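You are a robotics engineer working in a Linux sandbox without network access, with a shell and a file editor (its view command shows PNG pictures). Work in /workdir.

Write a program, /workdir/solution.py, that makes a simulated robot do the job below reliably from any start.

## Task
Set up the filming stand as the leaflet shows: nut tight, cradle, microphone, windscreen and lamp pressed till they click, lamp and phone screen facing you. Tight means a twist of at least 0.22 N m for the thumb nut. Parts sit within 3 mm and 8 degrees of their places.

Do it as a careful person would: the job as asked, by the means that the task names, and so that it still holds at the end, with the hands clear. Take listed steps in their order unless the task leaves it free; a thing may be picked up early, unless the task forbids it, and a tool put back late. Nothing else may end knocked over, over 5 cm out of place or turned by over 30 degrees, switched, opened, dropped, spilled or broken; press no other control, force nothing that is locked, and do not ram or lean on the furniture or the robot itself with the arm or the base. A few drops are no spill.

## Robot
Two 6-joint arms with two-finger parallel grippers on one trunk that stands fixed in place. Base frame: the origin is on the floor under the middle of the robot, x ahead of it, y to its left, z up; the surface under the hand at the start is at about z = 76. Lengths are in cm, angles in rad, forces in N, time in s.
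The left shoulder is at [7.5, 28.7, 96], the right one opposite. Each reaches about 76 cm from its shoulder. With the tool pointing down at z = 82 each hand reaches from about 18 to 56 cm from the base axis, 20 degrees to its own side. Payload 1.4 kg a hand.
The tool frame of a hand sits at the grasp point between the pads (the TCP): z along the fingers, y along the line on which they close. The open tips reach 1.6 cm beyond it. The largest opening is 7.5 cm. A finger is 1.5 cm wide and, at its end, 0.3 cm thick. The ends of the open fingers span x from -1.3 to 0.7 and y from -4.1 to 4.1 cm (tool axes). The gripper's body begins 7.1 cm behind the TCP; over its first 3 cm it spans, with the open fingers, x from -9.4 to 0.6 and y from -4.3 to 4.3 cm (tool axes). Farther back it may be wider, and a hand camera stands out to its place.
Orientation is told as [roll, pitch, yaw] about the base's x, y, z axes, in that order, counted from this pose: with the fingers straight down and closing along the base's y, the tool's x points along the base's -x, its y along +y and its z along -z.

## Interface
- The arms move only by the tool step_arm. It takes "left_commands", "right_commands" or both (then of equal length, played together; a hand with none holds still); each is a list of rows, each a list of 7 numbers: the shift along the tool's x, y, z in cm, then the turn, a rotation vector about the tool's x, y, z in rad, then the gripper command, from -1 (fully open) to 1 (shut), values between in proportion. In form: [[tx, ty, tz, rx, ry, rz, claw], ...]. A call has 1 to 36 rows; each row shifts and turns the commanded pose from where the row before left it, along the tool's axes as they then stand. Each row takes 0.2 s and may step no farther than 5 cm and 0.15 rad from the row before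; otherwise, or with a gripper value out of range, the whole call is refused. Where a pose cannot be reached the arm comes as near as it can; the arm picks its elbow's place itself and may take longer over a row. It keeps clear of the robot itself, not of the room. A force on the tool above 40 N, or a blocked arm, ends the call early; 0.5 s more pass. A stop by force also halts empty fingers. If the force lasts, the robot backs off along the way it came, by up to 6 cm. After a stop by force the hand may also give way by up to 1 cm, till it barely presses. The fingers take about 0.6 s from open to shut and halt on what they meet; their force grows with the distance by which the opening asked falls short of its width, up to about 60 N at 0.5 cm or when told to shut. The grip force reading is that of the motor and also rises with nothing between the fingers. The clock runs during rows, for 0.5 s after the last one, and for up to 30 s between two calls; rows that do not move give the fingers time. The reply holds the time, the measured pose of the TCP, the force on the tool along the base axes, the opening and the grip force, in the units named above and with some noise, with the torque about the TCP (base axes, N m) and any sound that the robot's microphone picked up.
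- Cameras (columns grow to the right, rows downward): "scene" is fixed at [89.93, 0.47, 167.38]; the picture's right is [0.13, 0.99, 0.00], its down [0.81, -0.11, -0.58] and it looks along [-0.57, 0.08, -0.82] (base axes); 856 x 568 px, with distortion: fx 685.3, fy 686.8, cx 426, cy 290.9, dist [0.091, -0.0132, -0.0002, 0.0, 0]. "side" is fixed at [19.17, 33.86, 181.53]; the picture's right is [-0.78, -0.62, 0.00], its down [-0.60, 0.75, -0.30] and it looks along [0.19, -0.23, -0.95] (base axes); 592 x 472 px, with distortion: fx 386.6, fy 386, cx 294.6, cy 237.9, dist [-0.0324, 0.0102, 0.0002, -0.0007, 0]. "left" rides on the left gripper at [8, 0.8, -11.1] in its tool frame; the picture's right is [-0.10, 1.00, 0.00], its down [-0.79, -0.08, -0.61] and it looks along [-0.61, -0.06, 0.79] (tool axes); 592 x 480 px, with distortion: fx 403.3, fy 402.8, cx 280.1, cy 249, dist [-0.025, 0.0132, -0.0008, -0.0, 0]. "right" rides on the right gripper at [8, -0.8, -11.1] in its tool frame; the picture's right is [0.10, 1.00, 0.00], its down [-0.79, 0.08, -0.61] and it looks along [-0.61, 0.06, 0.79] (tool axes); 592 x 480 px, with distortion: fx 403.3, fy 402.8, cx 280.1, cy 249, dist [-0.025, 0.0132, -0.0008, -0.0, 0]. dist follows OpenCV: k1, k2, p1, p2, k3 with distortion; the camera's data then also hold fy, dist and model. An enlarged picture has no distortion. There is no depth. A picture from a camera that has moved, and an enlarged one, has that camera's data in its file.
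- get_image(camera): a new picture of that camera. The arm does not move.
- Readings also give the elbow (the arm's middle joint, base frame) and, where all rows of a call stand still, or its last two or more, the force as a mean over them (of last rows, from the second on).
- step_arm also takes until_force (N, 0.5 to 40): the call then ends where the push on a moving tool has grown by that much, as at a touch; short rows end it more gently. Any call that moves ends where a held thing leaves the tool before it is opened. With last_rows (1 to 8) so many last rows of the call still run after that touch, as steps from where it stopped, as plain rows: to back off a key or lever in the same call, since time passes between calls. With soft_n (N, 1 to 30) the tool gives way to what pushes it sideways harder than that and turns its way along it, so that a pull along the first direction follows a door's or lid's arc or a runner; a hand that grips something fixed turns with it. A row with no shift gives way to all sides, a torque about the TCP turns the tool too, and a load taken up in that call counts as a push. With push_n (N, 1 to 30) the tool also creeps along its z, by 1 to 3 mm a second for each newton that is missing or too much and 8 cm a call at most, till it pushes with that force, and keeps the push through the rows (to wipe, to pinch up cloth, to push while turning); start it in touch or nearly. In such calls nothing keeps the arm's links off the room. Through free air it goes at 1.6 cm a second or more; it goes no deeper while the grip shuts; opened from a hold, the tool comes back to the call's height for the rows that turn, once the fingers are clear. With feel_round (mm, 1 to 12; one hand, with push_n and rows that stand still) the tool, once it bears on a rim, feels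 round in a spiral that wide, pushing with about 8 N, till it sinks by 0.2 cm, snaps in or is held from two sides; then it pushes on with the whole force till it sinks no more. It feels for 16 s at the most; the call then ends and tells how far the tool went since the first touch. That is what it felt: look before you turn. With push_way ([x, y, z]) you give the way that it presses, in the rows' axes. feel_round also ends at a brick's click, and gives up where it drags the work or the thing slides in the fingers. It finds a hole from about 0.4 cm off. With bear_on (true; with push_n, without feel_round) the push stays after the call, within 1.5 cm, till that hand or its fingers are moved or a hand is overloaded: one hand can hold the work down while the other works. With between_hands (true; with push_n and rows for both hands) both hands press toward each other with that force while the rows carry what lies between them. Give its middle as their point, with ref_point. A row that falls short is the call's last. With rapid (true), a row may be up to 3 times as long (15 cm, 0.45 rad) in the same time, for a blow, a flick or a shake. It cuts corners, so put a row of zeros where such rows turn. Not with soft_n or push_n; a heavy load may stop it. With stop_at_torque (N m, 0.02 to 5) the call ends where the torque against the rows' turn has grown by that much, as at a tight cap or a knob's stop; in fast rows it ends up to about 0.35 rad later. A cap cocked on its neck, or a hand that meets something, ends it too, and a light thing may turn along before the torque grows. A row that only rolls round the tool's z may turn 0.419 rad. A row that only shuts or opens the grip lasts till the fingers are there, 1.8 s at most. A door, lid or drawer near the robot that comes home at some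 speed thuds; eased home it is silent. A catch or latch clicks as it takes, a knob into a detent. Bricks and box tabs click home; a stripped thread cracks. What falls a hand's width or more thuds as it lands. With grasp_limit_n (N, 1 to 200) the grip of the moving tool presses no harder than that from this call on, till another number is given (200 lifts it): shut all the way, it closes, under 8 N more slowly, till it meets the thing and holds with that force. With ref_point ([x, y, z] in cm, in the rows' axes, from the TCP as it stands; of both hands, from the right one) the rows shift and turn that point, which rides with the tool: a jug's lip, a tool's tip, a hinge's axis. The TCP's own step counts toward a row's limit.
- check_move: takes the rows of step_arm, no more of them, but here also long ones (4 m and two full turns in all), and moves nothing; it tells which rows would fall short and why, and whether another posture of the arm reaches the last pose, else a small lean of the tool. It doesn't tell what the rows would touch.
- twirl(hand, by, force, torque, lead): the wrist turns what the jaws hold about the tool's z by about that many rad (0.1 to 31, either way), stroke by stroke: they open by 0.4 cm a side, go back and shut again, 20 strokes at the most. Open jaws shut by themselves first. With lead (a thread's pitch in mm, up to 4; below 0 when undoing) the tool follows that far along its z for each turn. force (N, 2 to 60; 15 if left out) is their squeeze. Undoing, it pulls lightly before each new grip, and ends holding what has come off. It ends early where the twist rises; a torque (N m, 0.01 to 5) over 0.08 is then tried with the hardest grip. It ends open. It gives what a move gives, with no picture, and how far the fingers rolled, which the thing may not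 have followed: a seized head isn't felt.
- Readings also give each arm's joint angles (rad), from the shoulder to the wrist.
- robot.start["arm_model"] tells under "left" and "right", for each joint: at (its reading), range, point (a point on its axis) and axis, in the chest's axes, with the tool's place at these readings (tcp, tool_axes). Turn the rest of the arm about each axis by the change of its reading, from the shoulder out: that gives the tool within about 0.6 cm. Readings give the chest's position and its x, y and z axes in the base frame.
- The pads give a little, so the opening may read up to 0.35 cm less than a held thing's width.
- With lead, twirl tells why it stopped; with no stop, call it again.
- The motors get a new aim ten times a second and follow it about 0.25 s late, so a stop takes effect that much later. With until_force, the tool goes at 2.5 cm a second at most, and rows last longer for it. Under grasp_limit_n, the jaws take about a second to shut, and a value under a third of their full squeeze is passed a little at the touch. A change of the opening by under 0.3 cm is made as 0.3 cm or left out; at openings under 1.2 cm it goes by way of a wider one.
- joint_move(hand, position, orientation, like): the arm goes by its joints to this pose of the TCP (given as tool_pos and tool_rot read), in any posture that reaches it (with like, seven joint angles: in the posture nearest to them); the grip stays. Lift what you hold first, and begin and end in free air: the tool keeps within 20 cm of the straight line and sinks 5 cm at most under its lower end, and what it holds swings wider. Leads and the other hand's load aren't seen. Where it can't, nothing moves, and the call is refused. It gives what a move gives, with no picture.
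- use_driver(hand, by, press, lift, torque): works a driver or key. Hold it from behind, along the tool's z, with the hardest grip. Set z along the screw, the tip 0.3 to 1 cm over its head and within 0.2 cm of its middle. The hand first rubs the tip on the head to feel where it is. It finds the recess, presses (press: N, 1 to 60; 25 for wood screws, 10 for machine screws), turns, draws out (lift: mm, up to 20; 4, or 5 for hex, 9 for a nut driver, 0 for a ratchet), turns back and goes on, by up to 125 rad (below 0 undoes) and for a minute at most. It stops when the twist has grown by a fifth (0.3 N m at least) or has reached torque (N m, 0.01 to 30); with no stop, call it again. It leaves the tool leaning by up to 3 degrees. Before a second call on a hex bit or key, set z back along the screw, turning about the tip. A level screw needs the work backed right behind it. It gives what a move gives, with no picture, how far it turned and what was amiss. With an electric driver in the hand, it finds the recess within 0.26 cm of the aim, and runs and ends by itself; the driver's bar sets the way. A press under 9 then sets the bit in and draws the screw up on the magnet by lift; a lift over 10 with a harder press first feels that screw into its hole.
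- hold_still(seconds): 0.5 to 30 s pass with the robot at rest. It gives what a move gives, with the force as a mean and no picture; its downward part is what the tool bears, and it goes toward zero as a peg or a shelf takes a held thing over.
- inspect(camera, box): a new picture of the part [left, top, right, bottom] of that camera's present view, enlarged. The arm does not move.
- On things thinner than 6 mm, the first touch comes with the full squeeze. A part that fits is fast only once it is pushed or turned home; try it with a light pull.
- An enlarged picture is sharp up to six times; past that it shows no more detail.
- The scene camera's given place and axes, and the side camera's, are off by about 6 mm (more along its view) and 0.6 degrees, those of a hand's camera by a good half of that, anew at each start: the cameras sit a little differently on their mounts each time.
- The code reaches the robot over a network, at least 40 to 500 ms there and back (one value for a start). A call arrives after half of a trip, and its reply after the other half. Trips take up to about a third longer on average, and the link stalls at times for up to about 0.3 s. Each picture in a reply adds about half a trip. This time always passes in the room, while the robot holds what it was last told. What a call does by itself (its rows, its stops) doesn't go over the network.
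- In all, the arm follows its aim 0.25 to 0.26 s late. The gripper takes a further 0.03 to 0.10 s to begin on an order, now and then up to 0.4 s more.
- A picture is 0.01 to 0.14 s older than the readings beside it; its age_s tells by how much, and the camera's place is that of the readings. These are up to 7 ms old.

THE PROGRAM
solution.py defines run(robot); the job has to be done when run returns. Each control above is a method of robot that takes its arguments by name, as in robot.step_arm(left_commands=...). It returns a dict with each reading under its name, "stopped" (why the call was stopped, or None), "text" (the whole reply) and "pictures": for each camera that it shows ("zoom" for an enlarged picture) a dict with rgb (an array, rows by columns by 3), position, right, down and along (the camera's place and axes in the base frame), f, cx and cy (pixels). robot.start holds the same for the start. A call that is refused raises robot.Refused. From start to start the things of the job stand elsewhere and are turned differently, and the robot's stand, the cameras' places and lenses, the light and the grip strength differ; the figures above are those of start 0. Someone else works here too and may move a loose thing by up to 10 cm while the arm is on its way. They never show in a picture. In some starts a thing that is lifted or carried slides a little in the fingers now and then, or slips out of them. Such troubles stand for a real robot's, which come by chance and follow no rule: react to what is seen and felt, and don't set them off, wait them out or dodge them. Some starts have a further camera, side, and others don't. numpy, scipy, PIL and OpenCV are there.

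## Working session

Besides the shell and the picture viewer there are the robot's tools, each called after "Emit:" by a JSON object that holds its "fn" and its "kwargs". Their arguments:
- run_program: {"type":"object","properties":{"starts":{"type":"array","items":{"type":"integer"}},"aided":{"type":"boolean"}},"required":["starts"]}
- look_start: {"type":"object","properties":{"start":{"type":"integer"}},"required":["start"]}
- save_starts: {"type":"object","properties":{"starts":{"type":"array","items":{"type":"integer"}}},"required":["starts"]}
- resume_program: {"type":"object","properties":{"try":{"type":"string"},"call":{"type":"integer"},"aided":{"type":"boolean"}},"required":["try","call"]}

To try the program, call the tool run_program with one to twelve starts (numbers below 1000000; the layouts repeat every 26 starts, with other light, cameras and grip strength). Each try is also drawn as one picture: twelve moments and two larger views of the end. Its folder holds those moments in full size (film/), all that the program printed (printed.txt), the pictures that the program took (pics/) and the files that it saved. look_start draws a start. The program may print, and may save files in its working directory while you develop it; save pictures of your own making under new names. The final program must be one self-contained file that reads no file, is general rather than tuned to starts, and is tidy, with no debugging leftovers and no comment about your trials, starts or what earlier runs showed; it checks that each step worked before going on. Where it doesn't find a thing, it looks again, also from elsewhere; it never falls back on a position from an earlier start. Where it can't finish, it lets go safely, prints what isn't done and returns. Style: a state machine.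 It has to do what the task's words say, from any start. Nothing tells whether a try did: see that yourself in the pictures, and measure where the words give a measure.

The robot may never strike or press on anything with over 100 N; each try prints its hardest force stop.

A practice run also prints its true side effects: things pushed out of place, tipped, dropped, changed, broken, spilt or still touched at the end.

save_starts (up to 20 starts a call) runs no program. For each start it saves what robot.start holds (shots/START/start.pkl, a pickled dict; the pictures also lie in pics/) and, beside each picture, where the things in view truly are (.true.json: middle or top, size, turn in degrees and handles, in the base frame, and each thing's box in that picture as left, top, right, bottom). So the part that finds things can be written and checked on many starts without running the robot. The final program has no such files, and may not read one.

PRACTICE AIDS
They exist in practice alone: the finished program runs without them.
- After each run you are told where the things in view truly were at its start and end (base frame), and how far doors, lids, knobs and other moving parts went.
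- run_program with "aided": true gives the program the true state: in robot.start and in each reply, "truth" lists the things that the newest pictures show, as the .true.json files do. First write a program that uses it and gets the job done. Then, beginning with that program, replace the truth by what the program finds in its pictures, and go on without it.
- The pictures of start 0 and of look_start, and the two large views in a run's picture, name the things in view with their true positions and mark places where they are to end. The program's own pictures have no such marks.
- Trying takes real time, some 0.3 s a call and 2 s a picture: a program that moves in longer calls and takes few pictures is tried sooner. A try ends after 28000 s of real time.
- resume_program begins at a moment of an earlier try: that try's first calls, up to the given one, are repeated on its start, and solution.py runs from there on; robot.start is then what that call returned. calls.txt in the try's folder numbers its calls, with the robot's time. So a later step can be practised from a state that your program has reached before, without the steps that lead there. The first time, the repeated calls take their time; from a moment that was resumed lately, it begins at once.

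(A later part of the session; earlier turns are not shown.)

```bash
cd /workdir && cat src/grasp.py src/belief.py src/arm.py
```

```text
# ---------------------------------------------------------------- the leaflet's steps, and how each part can be held

Grasp = namedtuple('Grasp', 'T width cost depth slack', defaults=[3.5, 0.0])  # T is the tool's pose in the part's frame
Step = namedtuple('Step', 'part on seat turns entry snug sway squeeze fasten weight lift', defaults=[None, 0.0, 1.2])
LYING = turn(Y, 90)
RESTS = dict(remote=pose(), nut=pose(), windscreen=pose(),
             cradle=pose([-1.58, 0, 0.795]) @ LYING, microphone=pose([-2.0, 0, 1.03]) @ LYING)
STEPS = [  # seat on the part that bears it; turns that look alike; heights at which it meets and binds; tilt allowed
    Step('remote', 'foot', pose(RING), 1, 0.4, 0.22, 6, squeeze=20),
    Step('bar', 'foot', pose(POST + 6.07 * Z), 1, 5.33, 0.0, 18, squeeze=60, weight=2.0),
    Step('nut', 'foot', pose(POST + 7.05 * Z), 24, 4.35, 1.05, 6, squeeze=20, fasten='tighten'),
    Step('cradle', 'bar', pose([0, -13.47, 1]), 2, 0.85, 0.58, 6, squeeze=45, fasten='press', weight=0.3),
    Step('microphone', 'bar', pose([0, 10.5, 1]), 24, 0.85, 0.5, 6, squeeze=45, fasten='press', weight=0.4),
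    Step('windscreen', 'microphone', pose(4.02 * Z), 24, 2.25, 0.9, 7, squeeze=12, fasten='press'),
    Step('phone', 'cradle', pose(0.42 * Z), 1, 2.74, 0.0, 6, squeeze=40, weight=1.7, lift=3.4),
    Step('lamp', 'foot', pose(POST + 9.25 * Z), 1, 2.15, 0.9, 6, squeeze=50, fasten='press', weight=1.6, lift=3.4)]
LEANS = (-30, -15, 0, 12, 24, 34, 44)


def pinch(point, heading, lean, roll=0.0, deep=1.0):
    """The tool's pose with a point between its pads, this deep from their tips."""
    return tool_pose(point, heading, lean, roll) @ pose([0.1 + 0.3 * max(deep - 0.6, 0), 0, deep - 1.66])


def low_pinch(point, heading, lean, deep=0.6, tilt=0.0, width=0.0):
    """A pinch above a point, with the lower fingertip down at its height; tilt leans the hand toward one finger."""
    T = pose(point) @ turn(Z, heading) @ turn(X, tilt) @ pinch((0, 0, 0), 0, lean, deep=deep)
    tips = np.vstack([(FINGER.reshape(-1, 3) + Y * (width / 2 + 0.6)) * [1, side, 1] for side in (1, -1)])
    rise = point[2] - apply(T, tips)[:, 2].min()
    return pose(-rise * T[:3, 2] / -T[2, 2] if tilt else rise * Z) @ T


def lean_cost(lean):
    return (max(lean - 20, 0) / 35) ** 2 + (min(lean, 0) / 35) ** 2


def remote_grasps():
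    for heading, lean, tilt in itertools.product(range(0, 360, 15), LEANS, (0, -10, 10)):
        way, slant = turn(Z, heading)[:2, 1], abs(heading % 180 - 90)
        across = (EGG - [0, 0.45]) @ way
        point, width = [*([0, 0.45] + way * (across.max() + across.min()) / 2), 0.2 if slant or tilt else 0.6], np.ptp(across)
        cost = lean_cost(lean) + 5 * bool(slant or tilt) + 2 * math.sin(math.radians(2 * slant)) + 0.2 * abs(tilt)
        yield Grasp(low_pinch(point, heading, lean, 0.45, tilt, width), width, cost)


def round_grasps(width, floor, middle):
    for heading, lean in itertools.product(range(0, 360, 15), LEANS):
        yield Grasp(low_pinch([0, 0, floor], heading, lean, 0.7), width, lean_cost(lean))
    for heading, lean, side in itertools.product((0, 180), range(55, 131, 15), (1, -1)):
        yield Grasp(pinch([0, 0, middle], heading, side * lean, deep=0.7), width, 4.0)


def bar_grasps():
    for y, heading, lean in itertools.product((-5, -2.5, 0, 2.5), (90, -90), LEANS):
        cost = lean_cost(lean) + 0.1 * abs(y + 1)
        yield Grasp(pinch([0, y, 0.5], heading, lean), 3.0, cost)
        for over, tilt in itertools.product((0, 180), (0, -28, 28)):
            low = pose(0.5 * Z) @ turn(Y, over + tilt) @ low_pinch([0, y, -0.9 if tilt else -0.3], heading, lean)
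            yield Grasp(low, 3.0 + 0.1 * bool(tilt), cost + (5 if over or tilt else 3))
    for y, heading, roll in itertools.product((-9, -6, -3.5, 3.5, 6), (-40, -20, 0, 20, 40, 160, 180, 200), (90, -90)):
        yield Grasp(pinch([0, y, 0.5], heading, 90, roll, 1.2), 1.0, 0.5 + 0.1 * abs(y + 1) + 3 * (heading > 90))


def cradle_grasps():
    lying = inv(RESTS['cradle'])
    for y, heading, lean in itertools.product((-3.7, -3.35, -1.9, 1.9, 3.35, 3.7), (90, -90), LEANS):
        yield Grasp(lying @ low_pinch([0, y, 0.25], heading, lean), 3.16, lean_cost(lean) + 0.03 * y * y + 2 * (abs(y) > 3.5))
    for y, heading, lean, tilt in itertools.product((-2.2, 2.2), (90, -90), (0, 24), (-16, 16)):
        yield Grasp(lying @ low_pinch([0, y, 0.2], heading, lean, tilt=tilt, width=3.5), 3.5, 6.0)
    for y, heading, lean in itertools.product((-2.6, 0, 2.6), (90, -90), range(-165, 181, 15)):
        yield Grasp(pinch([0, y, 1.9], heading, lean), 1.59, 0.4 * abs(y) + 5 * (abs(lean) > 90))


def microphone_grasps():
    lying = inv(RESTS['microphone'])
    for x, heading, lean in itertools.product((-0.6, 0.6, 1.4), (0, 180), (-40, *LEANS)):
        yield Grasp(lying @ low_pinch([x, 0, 0.22], heading, lean, 0.8), 2.06, 0.5 * lean_cost(lean) + 0.3 * abs(x))
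    for x, heading, lean, tilt in itertools.product((-0.6, 1.0), (0, 180), (-20, 0, 24), (-18, 18)):
        yield Grasp(lying @ pose(1.03 * Z) @ turn(X, tilt) @ pose(-1.03 * Z) @ low_pinch([x, 0, 0.66], heading, lean, 0.5),
                    2.06, 3.0, slack=0.15)
    for heading, lean in itertools.product((-25, 25, 155, 205), (-20, 0, 24, 40)):
        yield Grasp(lying @ low_pinch([0.3, 0, 0.22], heading, lean, 0.8), 2.9, 6.0)


def phone_grasps():
    points = [(y, z) for y in (-1.6, 1.6) for z in (3.0, 7.3, 10.3)] + [(0, 12.4)]
    for (y, z), heading, lean in itertools.product(points, (90, -90), range(-150, 181, 20)):
        yield Grasp(pinch([0, y, z], heading, lean, deep=1.5), 0.8, 0.1 * math.hypot(y, z - 7.3))
    for z, heading, lean in itertools.product((5.0, 7.3, 10.0, 12.5), (0, 180), range(-130, 131, 20)):
        yield Grasp(pinch([0, 0, z], heading, lean), 7.2, 2.0 + 0.1 * abs(z - 7.3))
    for z, side, heading, lean in itertools.product((5.0, 7.3, 9.6), (90, -90), (0, 180), LEANS):
        yield Grasp(pose(z * Z) @ turn(Y, side) @ low_pinch([0, 0, -0.22], heading, lean), 7.2, 4.0 + lean_cost(lean) + 0.1 * abs(z - 7.3))


def lamp_grasps():
    for hour in (0, 1, 2, 3, 4, 5, 7, 8, 9, 10, 11):
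        dial, cost = pose(11.35 * Z) @ turn(X, 30 * hour), 5.5 * math.sin(hour * math.pi / 6) ** 2
        for heading, lean in itertools.product((90, -90), range(-60, 61, 15)):
            yield Grasp(dial @ pinch([0, 0, 6.8], heading, lean, deep=1.2), 2.02, min(2 * cost, 5.5) + 0.3)
        for heading, roll in itertools.product(range(-50, 51, 10), (90, -90)):
            front = dial @ pinch([0, 0, 6.75], heading, 90, roll, 0.6) @ pose(0.5 * X)
            yield Grasp(front, 2.5, cost + 0.5 + (heading / 60) ** 2)
            if heading in (-20, 0, 20):
                yield Grasp(turn(Z, 180) @ front, 2.5, 6.0)


GRASPS = dict(remote=remote_grasps, bar=bar_grasps, nut=lambda: round_grasps(3.46, 0.3, 0.9), cradle=cradle_grasps,
              microphone=microphone_grasps, windscreen=lambda: round_grasps(3.4, 0.6, 1.5), phone=phone_grasps, lamp=lamp_grasps)


# ---------------------------------------------------------------- what is known of all poses

class Belief:
    """A tree of frames, with the joint covariance of six error terms for each."""

    def __init__(self):
        self.frames, self.covariance = [], np.zeros((0, 0))

    def add(self, frame):
        self.frames.append(frame)
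        self.covariance = np.pad(self.covariance, (0, 6))
        return slice(len(self.covariance) - 6, len(self.covariance))

    def values(self):
        return [frame.value for frame in self.frames]

    def set(self, values, step=None):
        """Takes up earlier values, changed by a step in the error terms."""
        for frame, value in zip(self.frames, values):
            frame.value = value
            if step is not None and step[frame.slot].any():
                frame.nudge(step[frame.slot])
        self.refresh()

    def refresh(self):
        for frame in sorted(self.frames, key=lambda f: len(f.line())):
            frame.T = frame.local() if frame.parent is None else frame.parent.T @ frame.local()

    def spread(self, frame, other, point):
        """How uncertain a point of one frame is against another frame, along x, y and z."""
        J = np.c_[np.eye(3), -skew(point)] @ (frame.jacobian() - other.jacobian())
        return np.sqrt(np.maximum(np.diag(J @ self.covariance @ J.T), 0))


class Frame:
    """A pose that rides on another; with a shape it is a thing. Its error is a twist in its parent's axes."""

    def __init__(self, belief, name, parent=None, value=np.eye(4), shape=None, blur=-0.04):
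        self.belief, self.name, self.parent, self.value, self.shape, self.blur = belief, name, parent, value, shape, blur
        self.slot = belief.add(self)
        self.T = self.basis() @ self.local()

    @property
    def position(self):
        return self.T[:3, 3]

    def basis(self):
        return np.eye(4) if self.parent is None else self.parent.T

    def line(self):
        """This frame and all that it rides on."""
        return [self] + (self.parent.line() if self.parent else [])

    def local(self):
        return self.value

    def nudge(self, step):
        self.value = screw(step) @ self.value

    def twists(self):
        return adjoint(self.basis())

    def jacobian(self):
        """Its twist in the base frame for each of the belief's error terms."""
        J = np.zeros((6, len(self.belief.covariance)))
        for frame in self.line():
            J[:, frame.slot] = frame.twists()
        return J

    def loosen(self, shift, degrees, about=None):
        """Adds doubt, along and about the axes of a pose (by default the base's axes at its own place)."""
        spreads = np.r_[np.broadcast_to(shift, 3), np.radians(np.broadcast_to(degrees, 3))]
        A = adjoint(inv(self.basis()) @ (pose(self.position) if about is None else about)) * spreads
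        self.belief.covariance[self.slot, self.slot] += A @ A.T
        return self

    def fade(self, keep):
        """Keeps only this share of its error's ties to the rest."""
        self.belief.covariance[self.slot] *= keep
        self.belief.covariance[:, self.slot] *= keep

    def put(self, parent, T):
        """Sets it at a pose in the base frame, riding on a parent and free of doubt."""
        self.parent = parent
        self.value = inv(self.basis()) @ T
        self.fade(0)
        self.belief.refresh()
        return self


class Flange(Frame):
    """Where the joints put the tool; its value is what each joint is off from its reading."""

    def __init__(self, belief, parent, chain, doubt):
        self.chain, self.reading = chain, chain.zero
        super().__init__(belief, 'flange', parent, np.zeros(6))
        belief.covariance[self.slot, self.slot] = np.diag(np.radians(doubt) ** 2)

    def local(self):
        return self.chain.forward(self.reading + self.value)

    def nudge(self, step):
        self.value = self.value + step

    def twists(self):
        return adjoint(self.basis()) @ self.chain.twists(self.reading + self.value)


# ---------------------------------------------------------------- moving the arms

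class Setback(Exception):
    """A step went wrong in a way that another try may mend."""


class Arm:
    """One arm. Its joints are springs with friction, so each aim is led by the lag that its joint will show."""
    STIFFNESS = np.array([8000, 8000, 8000, 1000, 1000, 1000])  # N cm / rad
    MOST_WOUND = 0.55  # rad; beyond this the arm counts as blocked

    def __init__(self, robot, belief, side):
        start = robot.start
        self.robot, self.belief, self.side, self.sign = robot, belief, side, 1 if side == 'left' else -1
        self.chain = Chain(start['arm_model'][side], np.array(start['chest position']))
        self.aim = self.read_pose(start)
        mount = inv(self.aim) @ camera_pose(start['pictures'][side])
        self.base = Frame(belief, 'base').loosen(0.1, 0.05, pose(self.chain.points[0]))
        self.flange = Flange(belief, self.base, self.chain, [0.7, 0.7, 0.7, 1.8, 1.8, 2.5])
        self.hand = Frame(belief, 'palm', self.flange, shape=palm_shape(mount), blur=0.3)
        self.camera = Frame(belief, side, self.hand, mount).loosen(0.25, 0.2)
        self.fingers = [Frame(belief, 'finger', self.hand, shape=finger_shape(s), blur=0.03) for s in (1, -1)]
        self.links = [Frame(belief, 'link', self.base, shape=shape, blur=0.5) for shape in link_shapes(self.chain)]
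        self.bodies = [self.hand, *self.fingers, *self.links]
        self.lens = Lens(start['pictures'][side], self.camera)
        self.lag = np.radians([[0, 0.28], [0.12, 0.58], [-0.35, 0.55], [0.15, 0.45], [0.05, 0.33], [0, 0.38]])  # sag, friction
        self.lag_doubt = np.tile(np.diag(np.radians([0.3, 0.15]) ** 2), (6, 1, 1))
        self.claw, self.load, self.clicked = -1.0, np.zeros(6), False
        self.weight, self.centre = 0.0, np.zeros(3)  # of what the hand bears
        self.partner = None
        self.read(start)

    @property
    def q(self):
        return self.flange.reading

    def read_pose(self, reply):
        return pose(reply[self.side + '_tool_pos'], Rotation.from_euler('xyz', reply[self.side + '_tool_rot']).as_matrix() @ TOOL_DOWN)

    def read(self, reply):
        """Takes in a reply's readings; the farther the arm went, the less its last sighting counts."""
        q = self.chain.inverse(self.read_pose(reply))
        moved = length(q - self.q)
        self.flange.reading, self.width = q, reply[self.side + '_grip_width']
        self.force, self.torque = np.array(reply[self.side + '_wrist_force']), np.array(reply[self.side + '_ft_torque'])
        keep = math.exp(-moved / 0.6 - 0.03 * (moved > 0.001))
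        self.hand.value = between(np.eye(4), self.hand.value, keep)
        self.hand.fade(keep)
        self.hand.loosen(0.1 * math.sqrt(1 - keep ** 2), 0.3 * math.sqrt(1 - keep ** 2))
        self.lag_doubt += np.diag([0.004, 0.001]) ** 2 * moved + np.diag([0.0003, 0.0001]) ** 2
        for finger, s in zip(self.fingers, (1, -1)):
            finger.value = pose(Y * s * self.width / 2)
        for link, T in zip(self.links, self.chain.links(q + self.flange.value)[1:]):
            link.value = T
        self.belief.refresh()

    def joints_for(self, T):
        """The readings at which the hand truly has this pose."""
        return self.chain.inverse(inv(self.base.T) @ T @ inv(self.hand.value)) - self.flange.value

    def pose_at(self, q):
        return self.base.T @ self.chain.forward(q + self.flange.value) @ self.hand.value

    def placed(self, q, width):
        """Palm, fingers and links for a stack of readings: each a shape, its poses and the margin that it needs."""
        hand, links = self.pose_at(q), self.base.T @ self.chain.links(q + self.flange.value)
        fingers = [(f.shape, hand @ pose(np.multiply.outer(s * width / 2, Y)), 0.0) for f, s in zip(self.fingers, (1, -1))]
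        return [(self.hand.shape, hand, 0.5), *fingers, *[(link.shape, links[:, k + 1], 0.8) for k, link in enumerate(self.links)]]

    def obstacles(self, q, width):
        return [(shape, poses[0], margin + 0.5) for shape, poses, margin in self.placed(q[None], width)]

    @staticmethod
    def sweep(change):
        """About how far the hand's parts move for a change of the joints."""
        return length(change * [50, 50, 45, 25, 22, 13])

    def send(self, aims, **options):
        """Plays these commanded poses."""
        for first in range(0, len(aims), 36):
            chunk = aims[first:first + 36]
            steps = inv(np.array([self.aim, *chunk[:-1]])) @ chunk
            rows = np.c_[steps[:, :3, 3], rotvec(steps[:, :3, :3]), np.full(len(steps), self.claw)]
            reply = self.robot.step_arm(**{self.side + '_commands': rows.tolist()}, **options)
            self.read(reply)
            if length(self.partner.chain.inverse(self.partner.read_pose(reply)) - self.partner.q) > 0.005:
                self.partner.read(reply)
            self.aim = chunk[-1]
            for sound in re.findall('snap|click|pop', str(reply.get('heard'))):
                self.clicked = sound != 'pop'
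            if reply['stopped'] or 'out of reach' in reply['text']:
                self.partner.anchor(reply)
                self.anchor(reply)
                raise Setback(reply['stopped'] or f'the {self.side} hand fell short')

    def anchor(self, reply):
        """After a call that was cut short, makes the place where the arm stands its commanded pose."""
        self.aim, self.load = self.read_pose(reply), np.zeros(6)
        with contextlib.suppress(self.robot.Refused):
            self.read(self.robot.joint_move(hand=self.side, position=reply[self.side + '_tool_pos'],
                                            orientation=reply[self.side + '_tool_rot'], like=reply[self.side + '_joint angles']))

    def droop(self, q, centre):
        """How far the joints give for each newton that the hand bears at a point of its frame."""
        wrench = np.concatenate(np.broadcast_arrays(Z, np.cross(apply(self.chain.forward(q), centre), Z)), -1)
        return (wrench[..., None, :] @ self.chain.twists(q))[..., 0, :] / self.STIFFNESS

    def take_weight(self, weight, centre):
        """Winds the joints up for a weight at a point, or unwinds them, so that the hand stays where it is."""
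        change, self.centre = weight - self.weight, apply(inv(self.hand.T), centre)
        given = change * self.droop(self.q, self.centre)
        if abs(change) > 0.6:
            self.follow([self.q] * 3, np.outer([1 / 3, 2 / 3, 1], given))
            self.load = np.zeros(6)
        self.weight = weight
        self.belief.covariance[self.flange.slot, self.flange.slot] += np.diag(0.3 * given) ** 2
        self.lag_doubt[:, 0, 0] += (0.2 * given) ** 2

    def follow(self, path, load=None):
        """Follows a path of readings; load is how far the joints are to be wound up against a contact."""
        (sag, friction), droops = self.lag.T, self.weight * self.droop(np.array([self.q, *path]), self.centre)
        before, anchor, last = self.q, self.q, self.chain.inverse(self.aim)
        lead, commands = np.clip(last - self.q - sag - droops[0] - self.load, -friction - 0.004, friction + 0.004), []
        for target, droop, wound in zip(path, droops[1:], np.broadcast_to(0 if load is None else load, np.shape(path))):
            way = np.sign(target - anchor) * (np.abs(target - anchor) > 0.0006)
            least = np.where(np.abs(target - before) < 0.006, np.maximum(friction, way * lead), friction)
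            lead, anchor = np.where(way, way * least, lead), np.where(way, target, anchor)
            command = target + sag + droop + lead + wound
            command = np.clip(command, self.chain.limits[:, 0] + 0.01, self.chain.limits[:, 1] - 0.01)
            A, B = self.chain.forward(np.array([last, command]))
            pieces = 1 + int(max(length(A[:3, 3] - B[:3, 3]) / 4.5, angle_between(A, B) / 7.8))
            commands.extend(np.linspace(last, command, pieces + 1)[1:])
            last = command
        asked, self.load = np.sign(lead) * (anchor - before) * (not self.load.any()), wound
        self.send(self.chain.forward(np.array(commands + [last])))
        if load is None:
            for j in np.flatnonzero(np.maximum(asked, np.sign(lead) * (self.q - before)) > 0.008):
                row = np.array([1, np.sign(lead[j])])
                gain = self.lag_doubt[j] @ row / (row @ self.lag_doubt[j] @ row + 0.002 ** 2)
                self.lag[j] += gain * np.clip(last[j] - self.q[j] - droop[j] - row @ self.lag[j], -0.02, 0.02)
                self.lag_doubt[j] -= np.outer(gain, row @ self.lag_doubt[j])
            self.lag[:, 1] = np.clip(self.lag[:, 1], 0.002, 0.025)

    def travel(self, vias):
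        """Goes through these joint angles, easing in and out at each."""
        path = [self.q]
        for via in vias:
            rows = 3 + int(max(self.sweep(via - path[-1]) / 3.2, np.abs(via - path[-1]).max() / 0.085))
            path.extend(path[-1] + np.outer(1 - np.cos(np.linspace(0, math.pi, rows + 1)[1:]), via - path[-1]) / 2)
        self.follow(np.array(path[1:]))

    def winding(self, force, point, torque=(0, 0, 0)):
        """How far the joints have to be wound up to put this force on a point, and this torque (N cm)."""
        return self.flange.twists().T @ np.r_[force, np.cross(point, force) + torque] / self.STIFFNESS

    def line(self, T, pace=1.0):
        """The readings on a straight way of the hand, with at most this many cm to a row."""
        rows = 1 + int(max(length(T[:3, 3] - self.hand.position), angle_between(T, self.hand.T) / 4) / pace)
        return self.joints_for(between(self.hand.T, T, np.arange(1, rows + 1) / rows))

    def settle(self, T, point=None, within=(0.08, 0.08, 0.2), degrees=1.2, tries=4):
        """Nudges the hand to a pose, till a point that rides with it (by default the TCP) is this near its place.

        A joint never stops just where it should, so each nudge uses only those joints that are worth that scatter."""
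        local = np.zeros(3) if point is None else apply(inv(self.hand.T), point)
        scale = 1 / np.r_[np.broadcast_to(within, 3), np.radians([degrees] * 3)]
        for left in range(tries, -1, -1):
            here = apply(self.hand.T, local)
            error = scale * np.r_[apply(T, local) - here, rotvec(T[:3, :3] @ self.hand.T[:3, :3].T)]
            if length(error) < 1 or not left:
                return length(error) < 1
            if length(error / scale * [1, 1, 1, 10, 10, 10]) > 0.6:
                self.follow(self.line(T, 0.7))
                continue
            effects = scale[:, None] * (adjoint(pose(-here)) @ self.flange.twists())
            choices = []
            for joints in itertools.product((0, 1), repeat=6):
                A = effects * joints
                step = np.linalg.solve(A.T @ A + 2000 * np.eye(6), A.T @ error)
                choices.append((length(error - A @ step) ** 2 + 2000 * step @ step + (A * A).sum() * 0.002 ** 2, step))
            self.follow([self.q + min(choices[1:], key=lambda choice: choice[0])[1]])

    def grip(self, width, force=None):
        self.claw = float(np.clip(1 - 2 * width / OPEN, -1, 1))
        self.send(np.array([self.aim] * (3 if force else 2)), **({'grasp_limit_n': force} if force else {}))
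```

```bash
cd /workdir && cat src/world.py src/search.py dev.py
```

```text
# ---------------------------------------------------------------- the scene

TABLE, BOARD = 76.0, 0.9  # height of the top, and thickness of the board on it
SHAPES = dict(foot=foot_shape, remote=remote_shape, bar=bar_shape, nut=nut_shape, cradle=cradle_shape,
              microphone=microphone_shape, windscreen=windscreen_shape, phone=phone_shape, lamp=lamp_shape)
HOLDERS = dict(foot=pose([5, 0, 0]), bar=pose([-12, 1, 1]), phone=pose([7.5, -32, 0]) @ turn(Z, 90), lamp=pose([7, 30, 1.2]))
TWINS = dict(cradle=[pose(3.16 * Z) @ turn(X, 180)], microphone=[pose(4.02 * Z) @ turn(X, 180)], remote=[turn(Z, 180)],
             bar=pose([0, -2, 0.5]) @ turn(np.eye(3), 180) @ pose([0, 2, -0.5]))  # turns after which a part looks much the same
SWINGS = [*turn(Y, [-35, 35, -70, 70]), *turn(X, [-25, 25])]  # how a part may have turned in the fingers
Trial = namedtuple('Trial', 'merit fit values covariance')


def headings(thing, rest):
    """The turns about the vertical that tell a lying part's poses apart."""
    return turn(Z, np.arange(0, 360, 360 if thing.name in ('nut', 'windscreen') and rest[2, 2] > 0.9 else 15))


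def room_shape():
    """The table and the leaflet, in the board's frame."""
    leaflet = np.array([at_height(rectangle(depth, 46) + [x, 0], z) for x, depth, z in ((30, 19.5, -0.9), (33, 1.0, 28))])
    return Shape(4.0).solid(box((-20, 60), (-100, 100), (-5, -BOARD))).solid(leaflet)


class World:
    """The arms, the cameras and the things, as far as they have been seen."""

    def __init__(self, robot):
        self.robot, self.belief = robot, Belief()
        self.arms = {side: Arm(robot, self.belief, side) for side in HANDS}
        self.arms['right'].partner, self.arms['left'].partner = self.arms.values()
        self.lenses = {side: arm.lens for side, arm in self.arms.items()}
        self.fixed = [name for name in ('scene', 'side') if name in robot.start['pictures']]
        for name in self.fixed:
            picture = robot.start['pictures'][name]
            camera = Frame(self.belief, name, None, camera_pose(picture))
            self.lenses[name] = Lens(picture, camera.loosen([0.6, 0.6, 1.2], 0.6, camera.T))
        self.board = Frame(self.belief, 'board', None, pose([45, 5, TABLE + BOARD]), board_shape())
        self.room = Frame(self.belief, 'room', self.board, shape=room_shape())
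        self.things = {name: Frame(self.belief, name, self.board, HOLDERS.get(name, pose()), make())
                       for name, make in SHAPES.items()}
        self.trunk, self.missing = trunk_shape(), {self.things[name] for name in RESTS}
        self.first_views, self.distrusted = {}, {thing: [] for thing in self.things.values()}
        self.votes = dict.fromkeys(self.things.values(), math.inf)  # by how much each part's pose is ahead of its twin

    def known(self):
        return [self.board] + [thing for thing in self.things.values() if thing not in self.missing]

    def holder(self, thing):
        return next((arm for arm in self.arms.values() if thing.parent is arm.hand), None)

    def obstacles(self, without=()):
        things = [(thing.shape, thing.T, 0.0) for thing in self.known() + [self.room] if thing not in without]
        return things + [(self.trunk, pose(), 0.0)]

    def solids(self):
        return self.known() + [self.room] + [body for arm in self.arms.values() for body in arm.bodies]

    def take(self, name, point=None, radius=0.0):
        """A new view, enlarged round a point if one is given."""
        lens = self.lenses[name]
        if point is not None:
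            middle, depth = lens.project(point)
            half = lens.size * max(1 / 12, radius * lens.f / max(depth, 1) / lens.size[1])
            if half[1] < 0.42 * lens.size[1]:
                middle = np.clip(middle, half, lens.size - half)
                reply = self.robot.inspect(camera=name, box=[int(v) for v in np.r_[middle - half, middle + half]])
                return View(reply['pictures']['zoom'], lens.camera)
        return View(self.robot.get_image(camera=name)['pictures'][name], lens.camera)

    def fit(self, views, bodies, count=3):
        return Fit(self.belief, views, bodies, self.solids()).solve(count)

    def trials(self, frame, bodies, views, doubts, about=None, turned=np.eye(4)):
        """Fits things with ever wider doubts (cm, degrees) of a frame, till the views bear them out; changes nothing."""
        belief, home, covariance, tried = self.belief, self.belief.values(), self.belief.covariance, []
        for shift, degrees in doubts:
            belief.covariance, frame.value = covariance.copy(), frame.value @ turned
            belief.refresh()
            frame.loosen(shift, degrees, about)
            fit = self.fit(views, bodies)
            tried.append(Trial(fit.quality - 0.05 * len(tried), fit, belief.values(), belief.covariance))
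            belief.set(home)
            if fit.quality > 0.62:
                break
        belief.covariance = covariance
        return max(tried, key=lambda trial: trial.merit)

    def adopt(self, trial):
        """Takes up a trial's result if the views bear it out."""
        if trial.fit.quality > 0.3:
            self.belief.covariance = trial.covariance
            self.belief.set(trial.values)
            trial.fit.keep()
        return trial.fit.quality

    def learn(self, view, bodies):
        """Ties a view to things that it shows; where they fit badly, the hand may be off or the foot pushed."""
        arm, foot = self.arms.get(view.camera.name), self.things['foot']
        doubts = [(0, 0), (0.3, 1.0)] if arm and bodies is not arm.fingers else [(0, 0)]
        best = self.trials(arm.hand if arm else view.camera, bodies, [view], doubts)
        if best.fit.share(foot) < 0.45 and best.fit.shares.get(foot, (0, 0))[1] > 25:
            pushed = self.trials(foot, bodies, [view], [([0.8, 0.8, 0], [0, 0, 5])])
            best = pushed if pushed.merit > max(best.merit + 0.08, 0.45) else best
        return self.adopt(best)

    def look(self, cameras, point=None, radius=0.0, without=None):
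        """New views, each tied to the things that it shows, but for one that may have moved."""
        views = []
        for name in cameras:
            own = name in self.arms and point is not None and length(self.arms[name].hand.position - point) < 18
            views.append(self.take(name, None if own else point, radius))
            if own:
                self.learn(views[-1], self.arms[name].fingers)
            self.learn(views[-1], [thing for thing in self.known() if without not in thing.line()])
        return views

    def watchers(self, thing, point, first):
        """The cameras that add the most to a first one's view of a thing round a point, the best first."""
        cloud = apply(thing.T, thing.shape.cloud)
        cloud = cloud[np.argsort(length(cloud - point))[:max(20, (length(cloud - point) < 4).sum())]]
        others, merits = [body for body in self.solids() if body is not thing], {}
        for name, lens in self.lenses.items():
            shown, ray = lens.shows(cloud, others).mean(), point - lens.camera.position
            if name != first and shown > 0.2:
                across = length(np.cross(unit(ray), unit(point - self.lenses[first].camera.position)))
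                merits[name] = shown * (0.3 + across) * min(lens.f / length(ray), 8)
        return sorted(merits, key=merits.get, reverse=True)

    def shown(self, thing, views):
        """The largest share of a thing that one of the views should show."""
        others = [body for body in self.solids() if body is not thing]
        return max(view.shows(apply(thing.T, thing.shape.cloud), others).mean() for view in views)

    def reshape(self, thing):
        """The foam gives in a grip, and springs back."""
        if thing.name == 'windscreen':
            holder = self.holder(thing)
            thing.shape = windscreen_shape(thing.value[1, :3] * (np.clip(0.96 - holder.width / 3.4, 0, 0.5) if holder else 0))

    def measure(self, thing, views, doubts, about=None):
        """Fits a thing anew; gives how well the views bear it out, and whether it turned out to lie end for end."""
        about = pose(apply(thing.T, thing.shape.middle)) if about is None else about
        self.reshape(thing)
        best, turned = self.trials(thing, [thing], views, doubts, about), False
        if self.holder(thing) and len(views) > 1 and best.fit.quality < 0.62:
            shifted = self.trials(thing.parent, [thing], views, [(0.5, 2.0)], about)
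            best = shifted if shifted.merit > best.merit + 0.03 else best
            for swing in SWINGS if best.fit.quality < 0.45 else ():
                swung = self.trials(thing, [thing], views, doubts[-1:], about, inv(thing.value) @ swing @ thing.value)
                best = swung if swung.merit > max(best.merit + 0.15, 0.5) else best
        if thing.name in TWINS and self.votes[thing] < 150:
            twin = max((self.trials(thing, [thing], views, doubts, about, T) for T in TWINS[thing.name]), key=lambda t: t.fit.support(thing))
            votes = self.votes[thing] + best.fit.support(thing) - twin.fit.support(thing)
            turned = votes < 0 and twin.fit.quality > 0.3
            best, self.votes[thing] = (twin, -votes) if turned else (best, max(votes, 0))
        return self.adopt(best), turned

    def find_board(self, views):
        """Searches the table within the arms' reach for the board with the things in its holders."""
        doubts, tried = self.belief.covariance.copy(), []
        for x, y in itertools.product((35, 45, 55), (-9, 0, 9, 18)):
            self.board.put(None, pose([x, y, TABLE + BOARD])).loosen([4, 4, 0.3], [0.1, 0.1, 2])
            fit = self.fit(views[:1], self.known(), 1)
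            tried.append((fit.quality, self.board.T))
            fit.drop()
        self.belief.covariance = doubts
        self.board.put(None, max(tried, key=lambda t: t[0])[1]).loosen([1.5, 1.5, 0.3], [0.1, 0.1, 1])
        if self.learn(views[0], self.known()) < 0.3:
            return False
        for view in views[1:]:
            self.learn(view, self.known())
        for name in HOLDERS:
            self.things[name].loosen([0.06, 0.06, 0.02], [0.3, 0.3, 0.4])
        return True

    def rest(self, thing, T, shift=0.5, degrees=8.0, lean=0.3):
        """Takes a thing to lie about there."""
        self.missing.discard(thing)
        about = pose(apply(T, thing.shape.cloud.mean(0)))
        self.reshape(thing.put(self.board, T).loosen([shift, shift, lean / 15], [lean, lean, degrees], about))

    def distrust(self, thing):
        """Takes a thing to be missing, and less likely to be found in the same pose."""
        self.missing.add(thing)
        self.distrusted[thing].append(thing.T)


# ---------------------------------------------------------------- finding loose and fallen parts

LOOSE = dict(  # points of a part that show a tone
    windscreen=[(RED, lathe([(1.1, 0.8), (1.1, 2.0), (0.7, 3.2)], 6).reshape(-1, 3))],
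    nut=[(RED, at_height(circle(1.2, 12), 1.2))],
    remote=[(RED, at_height(circle(0.3, 4) + [0, 0.71], 1.2)), (LIGHT, at_height(inset(EGG, 0.4), 1.1))],
    cradle=[(DARK, np.mgrid[0:1, -3.4:3.5:1.7, 0.5:2.8:1.1].reshape(3, -1).T)],
    microphone=[(tone, lathe([(radius, z) for z in heights], 6).reshape(-1, 3))
                for tone, radius, heights in ((DARK, 0.5, (0.4, 1.1)), (RED, 0.5, (3.05, 3.3)), (DARK, 0.5, (1.8, 2.4)))])
FALLS = dict(  # the ways in which a part that fell may come to lie, but for turning it over
    remote=[pose()], bar=[pose(), LYING], nut=[pose(), LYING], windscreen=[pose(), LYING], microphone=[LYING],
    cradle=[LYING, turn(Y, 180), turn(X, 90)], phone=[LYING], lamp=[LYING])


def mean_seen(values, unseen=0.0):
    """The mean over views (first axis) and points (last axis), drawn toward a value where little is seen."""
    weight = 0.4 * np.shape(values)[-1]
    return (np.nansum(values, (0, -1)) + unseen * weight) / (np.isfinite(values).sum((0, -1)) + weight)


class Remainder:
    """What a view shows besides the things that are known."""

    def __init__(self, world, view):
        self.view, self.board, foot = view, world.board, world.things['foot']
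        free = view.free_of(world.solids(), (world.board, world.room, foot))
        self.logs = np.where(free[..., None], np.log(np.maximum(view.rgb, 0) + 14), np.nan)
        self.change = self.logs - world.first_views.get(view.camera.name, np.nan)
        if view.camera.name in world.first_views:
            self.change = 1 - 0.3 / (0.3 + length(self.change - np.nanmedian(self.change, (0, 1)))[..., None])
        cells = np.mgrid[-16:16.1:2, -42:42.1:2, 0:1].reshape(3, -1).T
        self.bare = np.where(view.free_of([foot])[..., None], self.logs, np.nan)
        self.backdrop = self.sample(self.bare, cells)
        seen = np.isfinite(self.backdrop[:, 0])
        if seen.sum() >= 12:
            self.backdrop = np.median(self.backdrop[seen][cKDTree(cells[seen]).query(cells, min(45, seen.sum()))[1]], 1)
        for plate in (world.board, foot):
            u, v = Outline(view, plate, (), 2.0).place().uv.round().astype(int).T
            free[v, u] = 0
        self.free = cv2.erode(free, np.ones((5, 5), np.uint8))

    def sample(self, image, points):
        """An image's values at points in the board's frame."""
        uv = self.view.project(apply(self.board.T, points))[0].round().astype(int)
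        inside = ((uv >= 0) & (uv < self.view.size)).all(-1, keepdims=True)
        u, v = np.moveaxis(uv * inside, -1, 0)
        return np.where(inside, image[v, u], np.nan)

    def shade(self, points, tone):
        """How far points show a tone against the bare board."""
        cell = np.clip((points[..., :2] + [17, 43]) // 2, 0, [16, 42]).astype(int) @ [43, 1]
        r, g, b = np.moveaxis(self.sample(self.bare, points) - self.backdrop[cell], -1, 0)
        return np.clip({RED: (r - g - 0.15) / 0.25, DARK: (-g - 0.15) / 0.45 - np.maximum(r - g - 0.2, 0) / 0.2,
                        LIGHT: np.minimum((b - 0.04) / 0.14, (b - r + 0.04) / 0.06)}[tone], 0, 1)

    def edges(self):
        """For each slack and direction, how well the pixels show an edge that no known thing accounts for."""
        view, edges = copy.copy(self.view), {}
        view.maps, view.slopes = {}, [(angle, size * self.free) for angle, size in self.view.slopes]
        for slack in SLACKS:
            maps = np.array([view.response(0, direction)[slack] for direction in range(8)]) / np.float32(255)
            hidden = 1 - cv2.resize(np.float32(self.free), maps.shape[:0:-1], interpolation=cv2.INTER_AREA)
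            edges[slack] = np.maximum(maps - 0.5 * maps.min(0), 0.15 * hidden)
        return edges

    def contours(self, shape, poses, slack):
        """How well those edges bear out a shape's contour at each of these poses."""
        points, tangents, normals = shape.samples
        eyes = apply(inv(poses), self.view.camera.position)
< truncated lines 260-324 >
...name], count))[:, :3, :3]
        turns = rot(rng.normal(0, rng.choice([0, 0.3], (count, 1)) * (1 - Z))) @ turns
        levers = np.maximum(np.hypot(np.roll(shape.half, 1), np.roll(shape.half, 2)), 2.5)
        for slack in (24, 14, 14, 8, 8, 4):
            poses = pose(middles, turns) @ pose(-shape.middle)
            cloud = self.on_board(poses, shape.cloud[::len(shape.cloud) // 80 | 1])
            poses = raised(poses, (heights.T[tuple(np.moveaxis(cell(cloud), -1, 0))] - cloud[..., 2]).max(1))
            scores = np.mean([remainder.contours(shape, poses, slack) for remainder in self.remainders], 0)
            middles, left, kept = apply(poses, shape.middle), scores * self.likelihood(thing, poses), []
            forms = (turns * np.log(shape.half) @ turns.swapaxes(1, 2)).reshape(-1, 9)
            while len(kept) < 3 * slack and left.max() > 0:
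                kept.append(left.argmax())
                apart = length(middles - middles[kept[-1]])
                left *= np.where(apart < 4, 0.97, 1) * ((apart > 2) | (length(forms - forms[kept[-1]]) > 0.55))
            parents = np.repeat(kept, 3000 // len(kept))
            steps = rng.normal(0, rng.uniform(0, slack / 10, len(parents)) * np.r_[0, np.diff(parents) == 0], (6, len(parents))).T
            middles, turns = middles[parents] + steps[:, :3], turns[parents] @ rot(steps[:, 3:] / levers)
        return list(zip(scores[kept], poses[kept]))

    def ranked(self, thing, views, guesses, *doubts):
        """Scored poses of a missing part after each is fitted to the views, the best first."""
        world, results = self.world, [(0.0, thing.T)]
        for score, T in guesses:
            world.rest(thing, T, *doubts)
            fit = world.fit(views, [thing], 1)
            again = any(length(D[:3, 3] - thing.position) < 1.5 and angle_between(D, thing.T) < 25 for D in world.distrusted[thing])
            results.append((fit.share(thing) * min(1.0, 0.4 + score) * self.likelihood(thing, thing.T) * (1 - 0.2 * again), thing.T))
            fit.drop()
        world.missing.add(thing)
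        return sorted(results, key=lambda result: -result[0])

    def first_look(self, thing):
        self.remainders = [Remainder(self.world, view) for view in self.views]
        guesses = (self.spots(thing) if thing.name in LOOSE else []) + (self.tumbles(thing) if len(self.trail) else [])
        return self.ranked(thing, self.views, self.hints + guesses)

    def look_closer(self, thing, results):
        """Tries the likeliest poses of a part again, also turned, leaning and overturned, on enlarged views of their places."""
        world, middle, found = self.world, pose(thing.shape.middle), [(0.0, thing.T)]
        while results and results[0][0] > 0.1 and len(found) < 4 and max(score for score, _ in found) < min(0.7, 2.2 * results[0][0]):
            points = apply(np.array([T for _, T in results]), thing.shape.cloud.mean(0))
            point, here = points[0], length(points - points[0]) < 4
            poses = [T for (_, T), near in zip(results[1:], here[1:]) if near][:7]
            poses += list(pose(point) @ headings(thing, results[0][1])[::2] @ pose(-point) @ results[0][1])
            results = [result for result, near in zip(results, here) if not near]
            cameras = [name for name, lens in world.lenses.items() if lens.shows(point[None] + Z, world.solids())[0]]
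            views = world.look(cameras, point, length(thing.shape.half) + 3)
            flat = self.ranked(thing, views, [(1, T) for T in poses], 1.2, 14.0, 4.0)
            leans = pose(point) @ turn(at_height(circle(1, 6), 0), 22) @ pose(-point) if flat[0][0] < 0.65 else ()
            score, T = self.ranked(thing, views, [(1, lean @ T) for _, T in flat[:3] for lean in leans], 0.5, 8.0, 6.0)[0]
            alike = (T if score > flat[0][0] + 0.06 else flat[0][1]) @ middle @ thing.shape.look_alikes() @ inv(middle)
            found += [max(self.ranked(thing, views, [(1, T) for T in alike], 0.5, 4.0, 6.0),
                          key=lambda result: result[0] - sum(angle_between(T, result[1]) for T in self.trail) / 6000)]
        return max(found, key=lambda result: result[0])

    def run(self):
        """Finds the parts, the plainest first, so that none is taken for another."""
        world, found = self.world, {thing: self.first_look(thing) for thing in self.things}
        for thing in sorted(self.things, key=lambda thing: -found[thing][0][0]):
            score, T = found[thing][0]
            if any(score < 0.55 or length(T[:3, 3] - other.position) < 5 for other in self.things if other not in world.missing):
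                found[thing] = self.first_look(thing)
            if found[thing][0][0] < 0.55 or len(self.trail):
                found[thing] = [self.look_closer(thing, found[thing])]
            (score, T), world.votes[thing] = found[thing][0], 0.0
            if score > 0.4:
                world.rest(thing, T, 0.3, 4.0, 1.0)
        for view in self.views[len(HANDS):]:
            world.first_views.setdefault(view.camera.name, Remainder(world, view).logs)
        return found


# ================================================================ development only
import os, pickle, time, traceback, sys, glob
np.set_printoptions(precision=2, suppress=True, linewidth=200)
import ctypes, resource
cv2.setNumThreads(1)
    for _n in ('openblas_set_num_threads', 'openblas_set_num_threads64_', 'scipy_openblas_set_num_threads', 'scipy_openblas_set_num_threads64_'):
        try: getattr(ctypes.CDLL(_l), _n)(1)
        except AttributeError: pass
CFG = dict(stop_at=None, resume=None, state=None, overlays=True)
_t0 = time.time(); _log = None
def out(*a):
    global _log
    if _log is None: _log = open('log.txt', 'w')
    print(*a, file=_log, flush=True)
class Spy:
    def __init__(s, robot): s.r = robot; s.start = robot.start; s.Refused = robot.Refused; s.n = 0; s.last = robot.start; s.hist = []
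    def __getattr__(s, k):
        f = getattr(s.r, k)
        def call(**kw):
            r = f(**kw); s.n += 1
            if 'clock' in r: s.last = r
            if k in ('inspect', 'get_image'):
                p = dict(next(iter(r['pictures'].values()))); p['rgb'] = cv2.imencode('.png', p['rgb'])[1]; os.makedirs('raw', exist_ok=True); pickle.dump(p, open(f'raw/{s.n}.pkl', 'wb'))
            for l in r['text'].split('\n') if k not in ('inspect', 'get_image') else ():
                if l.strip() and l.split(':')[0] not in s.start and 'joints allow' not in l and 'mean force' not in l and 'stops so far' not in l or l.startswith('stopped'): out('   >>', s.n, l[:400])
            return r
        return call
def overlay(view, bodies, others, flip):
    im = (255 * (np.clip(view.rgb, 0, 255) / 255) ** 0.7).astype(np.uint8)[:, :, ::-1].copy()
    for b in bodies:
        o = Outline(view, b, others, 5.0)
        if len(o) < 2: continue
        o.place().candidates(4); g, t = o.misfit(1.8)
        for p, tt in zip(o.uv, t):
            u, v = np.round(p).astype(int); im[v:v + 2, u:u + 2] = (0, 255, 0) if tt > .35 else (255, 0, 255)
    return cv2.rotate(im, cv2.ROTATE_180) if flip else im
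def rel(A, B):
    E = inv(A) @ B; return f"{(E[:3,3]*10).round(1)}mm {np.degrees(rotvec(E[:3,:3])).round(1)}"
def hl(T):
    z = T[:3, 2]; return f"{T[:3,3].round(1)} h{np.degrees(np.arctan2(z[1],z[0])):.0f} l{np.degrees(np.arccos(np.clip(-z[2],-1,1))):.0f}"
def snapshot(job):
    W = job.world; F = W.belief.frames
    return dict(values=W.belief.values(), parents=[F.index(f.parent) if f.parent else None for f in F], cov=W.belief.covariance,
                missing=[t.name for t in W.missing], votes={t.name: v for t, v in W.votes.items()}, todo=[s.part + '_' * (s.on == 'board') for s in job.todo], shaded=[s.part for s in job.shaded], fastened=[t.name for t in job.fastened],
                arms={h: {k: v for k, v in vars(a).items() if isinstance(v, (np.ndarray, float, int))} | dict(q=a.q) for h, a in W.arms.items()},
                extra={k: v for k, v in vars(job).items() if isinstance(v, (np.ndarray, float, int, bool, str))})
def restore(job, S):
    W = job.world; F = W.belief.frames
    for f, p in zip(F, S['parents']): f.parent = None if p is None else F[p]
    for h, a in W.arms.items():
        d = dict(S['arms'][h]); a.flange.reading = d.pop('q'); vars(a).update(d)
    W.belief.set(S['values']); W.belief.covariance = S['cov']; W.missing = {W.things[n] for n in S['missing']}
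    W.votes.update({W.things[n]: v for n, v in S.get('votes', {}).items()})
    job.fastened = {W.things[n] for n in S.get('fastened', [])}
    by = {s.part: s for s in STEPS} | {s.part + '_': aside(s) for s in STEPS}; job.shaded = [by[n] for n in S.get('shaded', [])]; job.todo = [by[n] for n in S['todo']]; vars(job).update(S['extra'])
def patch(cls, name, after):
    f = getattr(cls, name)
    def g(self, *a, **k):
        r = f(self, *a, **k); after(self, r, *a, **k); return r
    setattr(cls, name, g)
def _learn(W, q, view, bodies, *a, **k):
    view.q = q
def _measure(W, q, thing, views, *a, **k):
    n = W.robot.n; J = W.job
    s = f"  {n} see {thing.name} {q[0]:.2f}{' TURNED' if q[1] else ''}{' v%.0f' % W.votes[thing] if thing.name in TWINS else ''} [" + ' '.join(f"{v.camera.name}:{getattr(v,'q',0):.2f}" for v in views) + ']'
    h = W.holder(thing)
    if h: s += f" inhand {rel(J.last_held,thing.value) if getattr(J,'last_held',None) is not None else ''}"; J.last_held = thing.value
    else: J.last_held = None
    if J.todo and thing is J.thing:
        base = J.bearer(J.step); S = J.seats(J.step); S = S[np.argmin(angle_between(S, thing.T))]
        if J.step.seat is not None and length(thing.position - S[:3, 3]) < 9 and (h or thing.parent is not W.board):
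            s += f" toseat {rel(S,thing.T)} sd {(W.belief.spread(thing,base,thing.position)*10).round(2)}"
        elif not h and J.move: s += f" togrip {rel(thing.T@J.move.hold.grasp.T,J.move.hold.arm.hand.T)}"
    out(s)
    if CFG['overlays']: dump(W, views, n)
def dump(W, views, n):
    os.makedirs('ov', exist_ok=True)
    for v in views:
        fingers = W.arms[v.camera.name].fingers if v.camera.name in HANDS else []
        cv2.imwrite(f'ov/{n:04d}_{v.camera.name}.jpg', overlay(v, W.known() + fingers, W.solids(), v.camera.name in HANDS), [1, 88])
def _settle(arm, ok, T, point=None, **k):
    local = np.zeros(3) if point is None else apply(inv(arm._from), point)
    out(f"  {arm.robot.n} settle {bool(ok)} in {arm.robot.n-arm._n0} err {((apply(arm.hand.T,local)-apply(T,local))*10).round(1)} {angle_between(T,arm.hand.T):.1f}deg margin {arm.chain.margin(arm.q):.2f}")
_s = Arm.settle
def _settle0(arm, *a, **k):
    arm._n0, arm._from = arm.robot.n, arm.hand.T; return _s(arm, *a, **k)
Arm.settle = _settle0
patch(World, 'learn', _learn); patch(World, 'measure', _measure); patch(Arm, 'settle', _settle)
patch(Arm, 'grip', lambda a, r, w, f=None: out(f"  {a.robot.n} grip {a.side} {w:.1f} {f} -> {a.width} {a.robot.last[a.side+'_grasp_force']}") if f else None)
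def _look(W, views, *a, **k): W.looked = getattr(W, 'looked', [])[-5:] + [(W.robot.n, views)] if W.missing else []
patch(World, 'look', _look)
def _closer(W, r, thing, results): out(f"  closer {thing.name} {[(round(float(s), 2), apply(T, thing.shape.middle).round().tolist()) for s, T in results[:4]]} -> {r[0]:.2f}")
patch(Search, 'look_closer', _closer)
def _found(S, found):
    W = S.world
    out('  find', *[f"{t.name[:3]} {r[0][0]:.2f} {apply(r[0][1], t.shape.middle).round(1)} up{r[0][1][2,:3].round(1)}" for t, r in found.items()])
    for n, views in W.looked: dump(W, views, n)
    W.looked = []
patch(Search, 'run', _found)
def _route(R, m):
    s, T = '  route', R.thing.T
    while m:
        s += f" {m.hold.arm.side[0].upper()}{m.hold.grasp.width:.1f}{m.hold.grasp.T[:3,3].round(1)} {hl(T@m.hold.grasp.T)} > {hl(m.goal@m.hold.grasp.T)}{' ^' if m.aloft else ' _' if m.onward else ''}"; T = m.goal; m = m.onward
    out(s, f'cost {R.cheapest()[1]:.1f}')
patch(Route, 'solve', _route)
_sight = Job.sight
def _sight0(job, arm, *a, **k):
    os.makedirs('sights', exist_ok=True); n = job.world.robot.n; S = snapshot(job); r = _sight(job, arm, *a, **k)
    pickle.dump((S, n, arm.side, a, k), open(f'sights/{job.world.robot.n}.pkl', 'wb')); return r
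Job.sight = _sight0
def _follow(arm, r, path, load=None):
    J = arm.robot.job
    held = [t for t in J.world.things.values() if t.parent is arm.hand]
    if held: arm_c, arm.centre = arm.centre, apply(held[0].value, held[0].shape.middle)
    with open('lags.pkl', 'ab') as f: pickle.dump(dict(n=arm.robot.n, side=arm.side, held=held[0].name if held else None, loaded=load is not None, before=arm._before, q=arm.q, target=np.array(path)[-3:], cmd=arm.chain.inverse(arm.aim), droop=arm.droop(arm.q, arm.centre), lag=arm.lag.copy(), F=arm.force, M=arm.torque), f)
    if held: arm.centre = arm_c
    if load is not None and J.todo:
        out(f"    {arm.robot.n} push rows {len(path)} F {arm.force} M {arm.torque} w {arm.width} off {(J.offset()*10).round(1)}")
_f = Arm.follow
def _follow0(arm, *a, **k):
    arm._before = arm.q; return _f(arm, *a, **k)
Arm.follow = _follow0
patch(Arm, 'follow', _follow)
class Halt(BaseException): pass
def traced(name):
    f = getattr(Job, name)
    def g(job):
        spy = job.world.robot; part = job.todo[0].part if job.todo else '-'
        out(f"== {spy.n} {part} {name} clock {spy.last['clock']:.0f} real {time.time()-_t0:.0f} cpu {time.process_time():.0f} mem {resource.getrusage(0).ru_maxrss//1024}")
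        os.makedirs('ck', exist_ok=True); pickle.dump(snapshot(job), open(f'ck/{spy.n}.pkl', 'wb'))
        if CFG['stop_at'] == (part, name): raise Halt
        try: return f(job)
        except Setback as e: out('  !! SETBACK', e); raise
    setattr(Job, name, g)
def run(robot):
    for name in 'survey plan search pick set_down hand_over seat press tighten release check recover finish give_up clear_way mend'.split():
        if hasattr(Job, name): traced(name)
    spy = Spy(robot)
    try:
        if CFG['resume']:
            folder, n = CFG['resume']; spy.start = pickle.load(open(f'{folder}/start.pkl', 'rb')); spy.n = n
        pickle.dump(spy.start, open('start.pkl', 'wb'))
        job = Job(spy); job.world.job = spy.job = job
        if CFG['resume']:
            restore(job, pickle.load(open(f'{folder}/ck/{n}.pkl', 'rb')))
            if 'clock' not in spy.last: spy.last = dict(clock=0)
            if CFG['state'] not in (None, 'plan') and CFG.get('replan', True): job.plan()
        if 'experiment' in globals(): experiment(job, spy)
        else: job.run(getattr(job, CFG['state'] or ('plan' if CFG['resume'] else 'survey')))
    except Halt: out('halted')
    except Exception: out(traceback.format_exc())
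    out(f"== {spy.n} end clock {spy.last['clock']:.0f} real {time.time()-_t0:.0f} cpu {time.process_time():.0f} mem {resource.getrusage(0).ru_maxrss//1024}")
```

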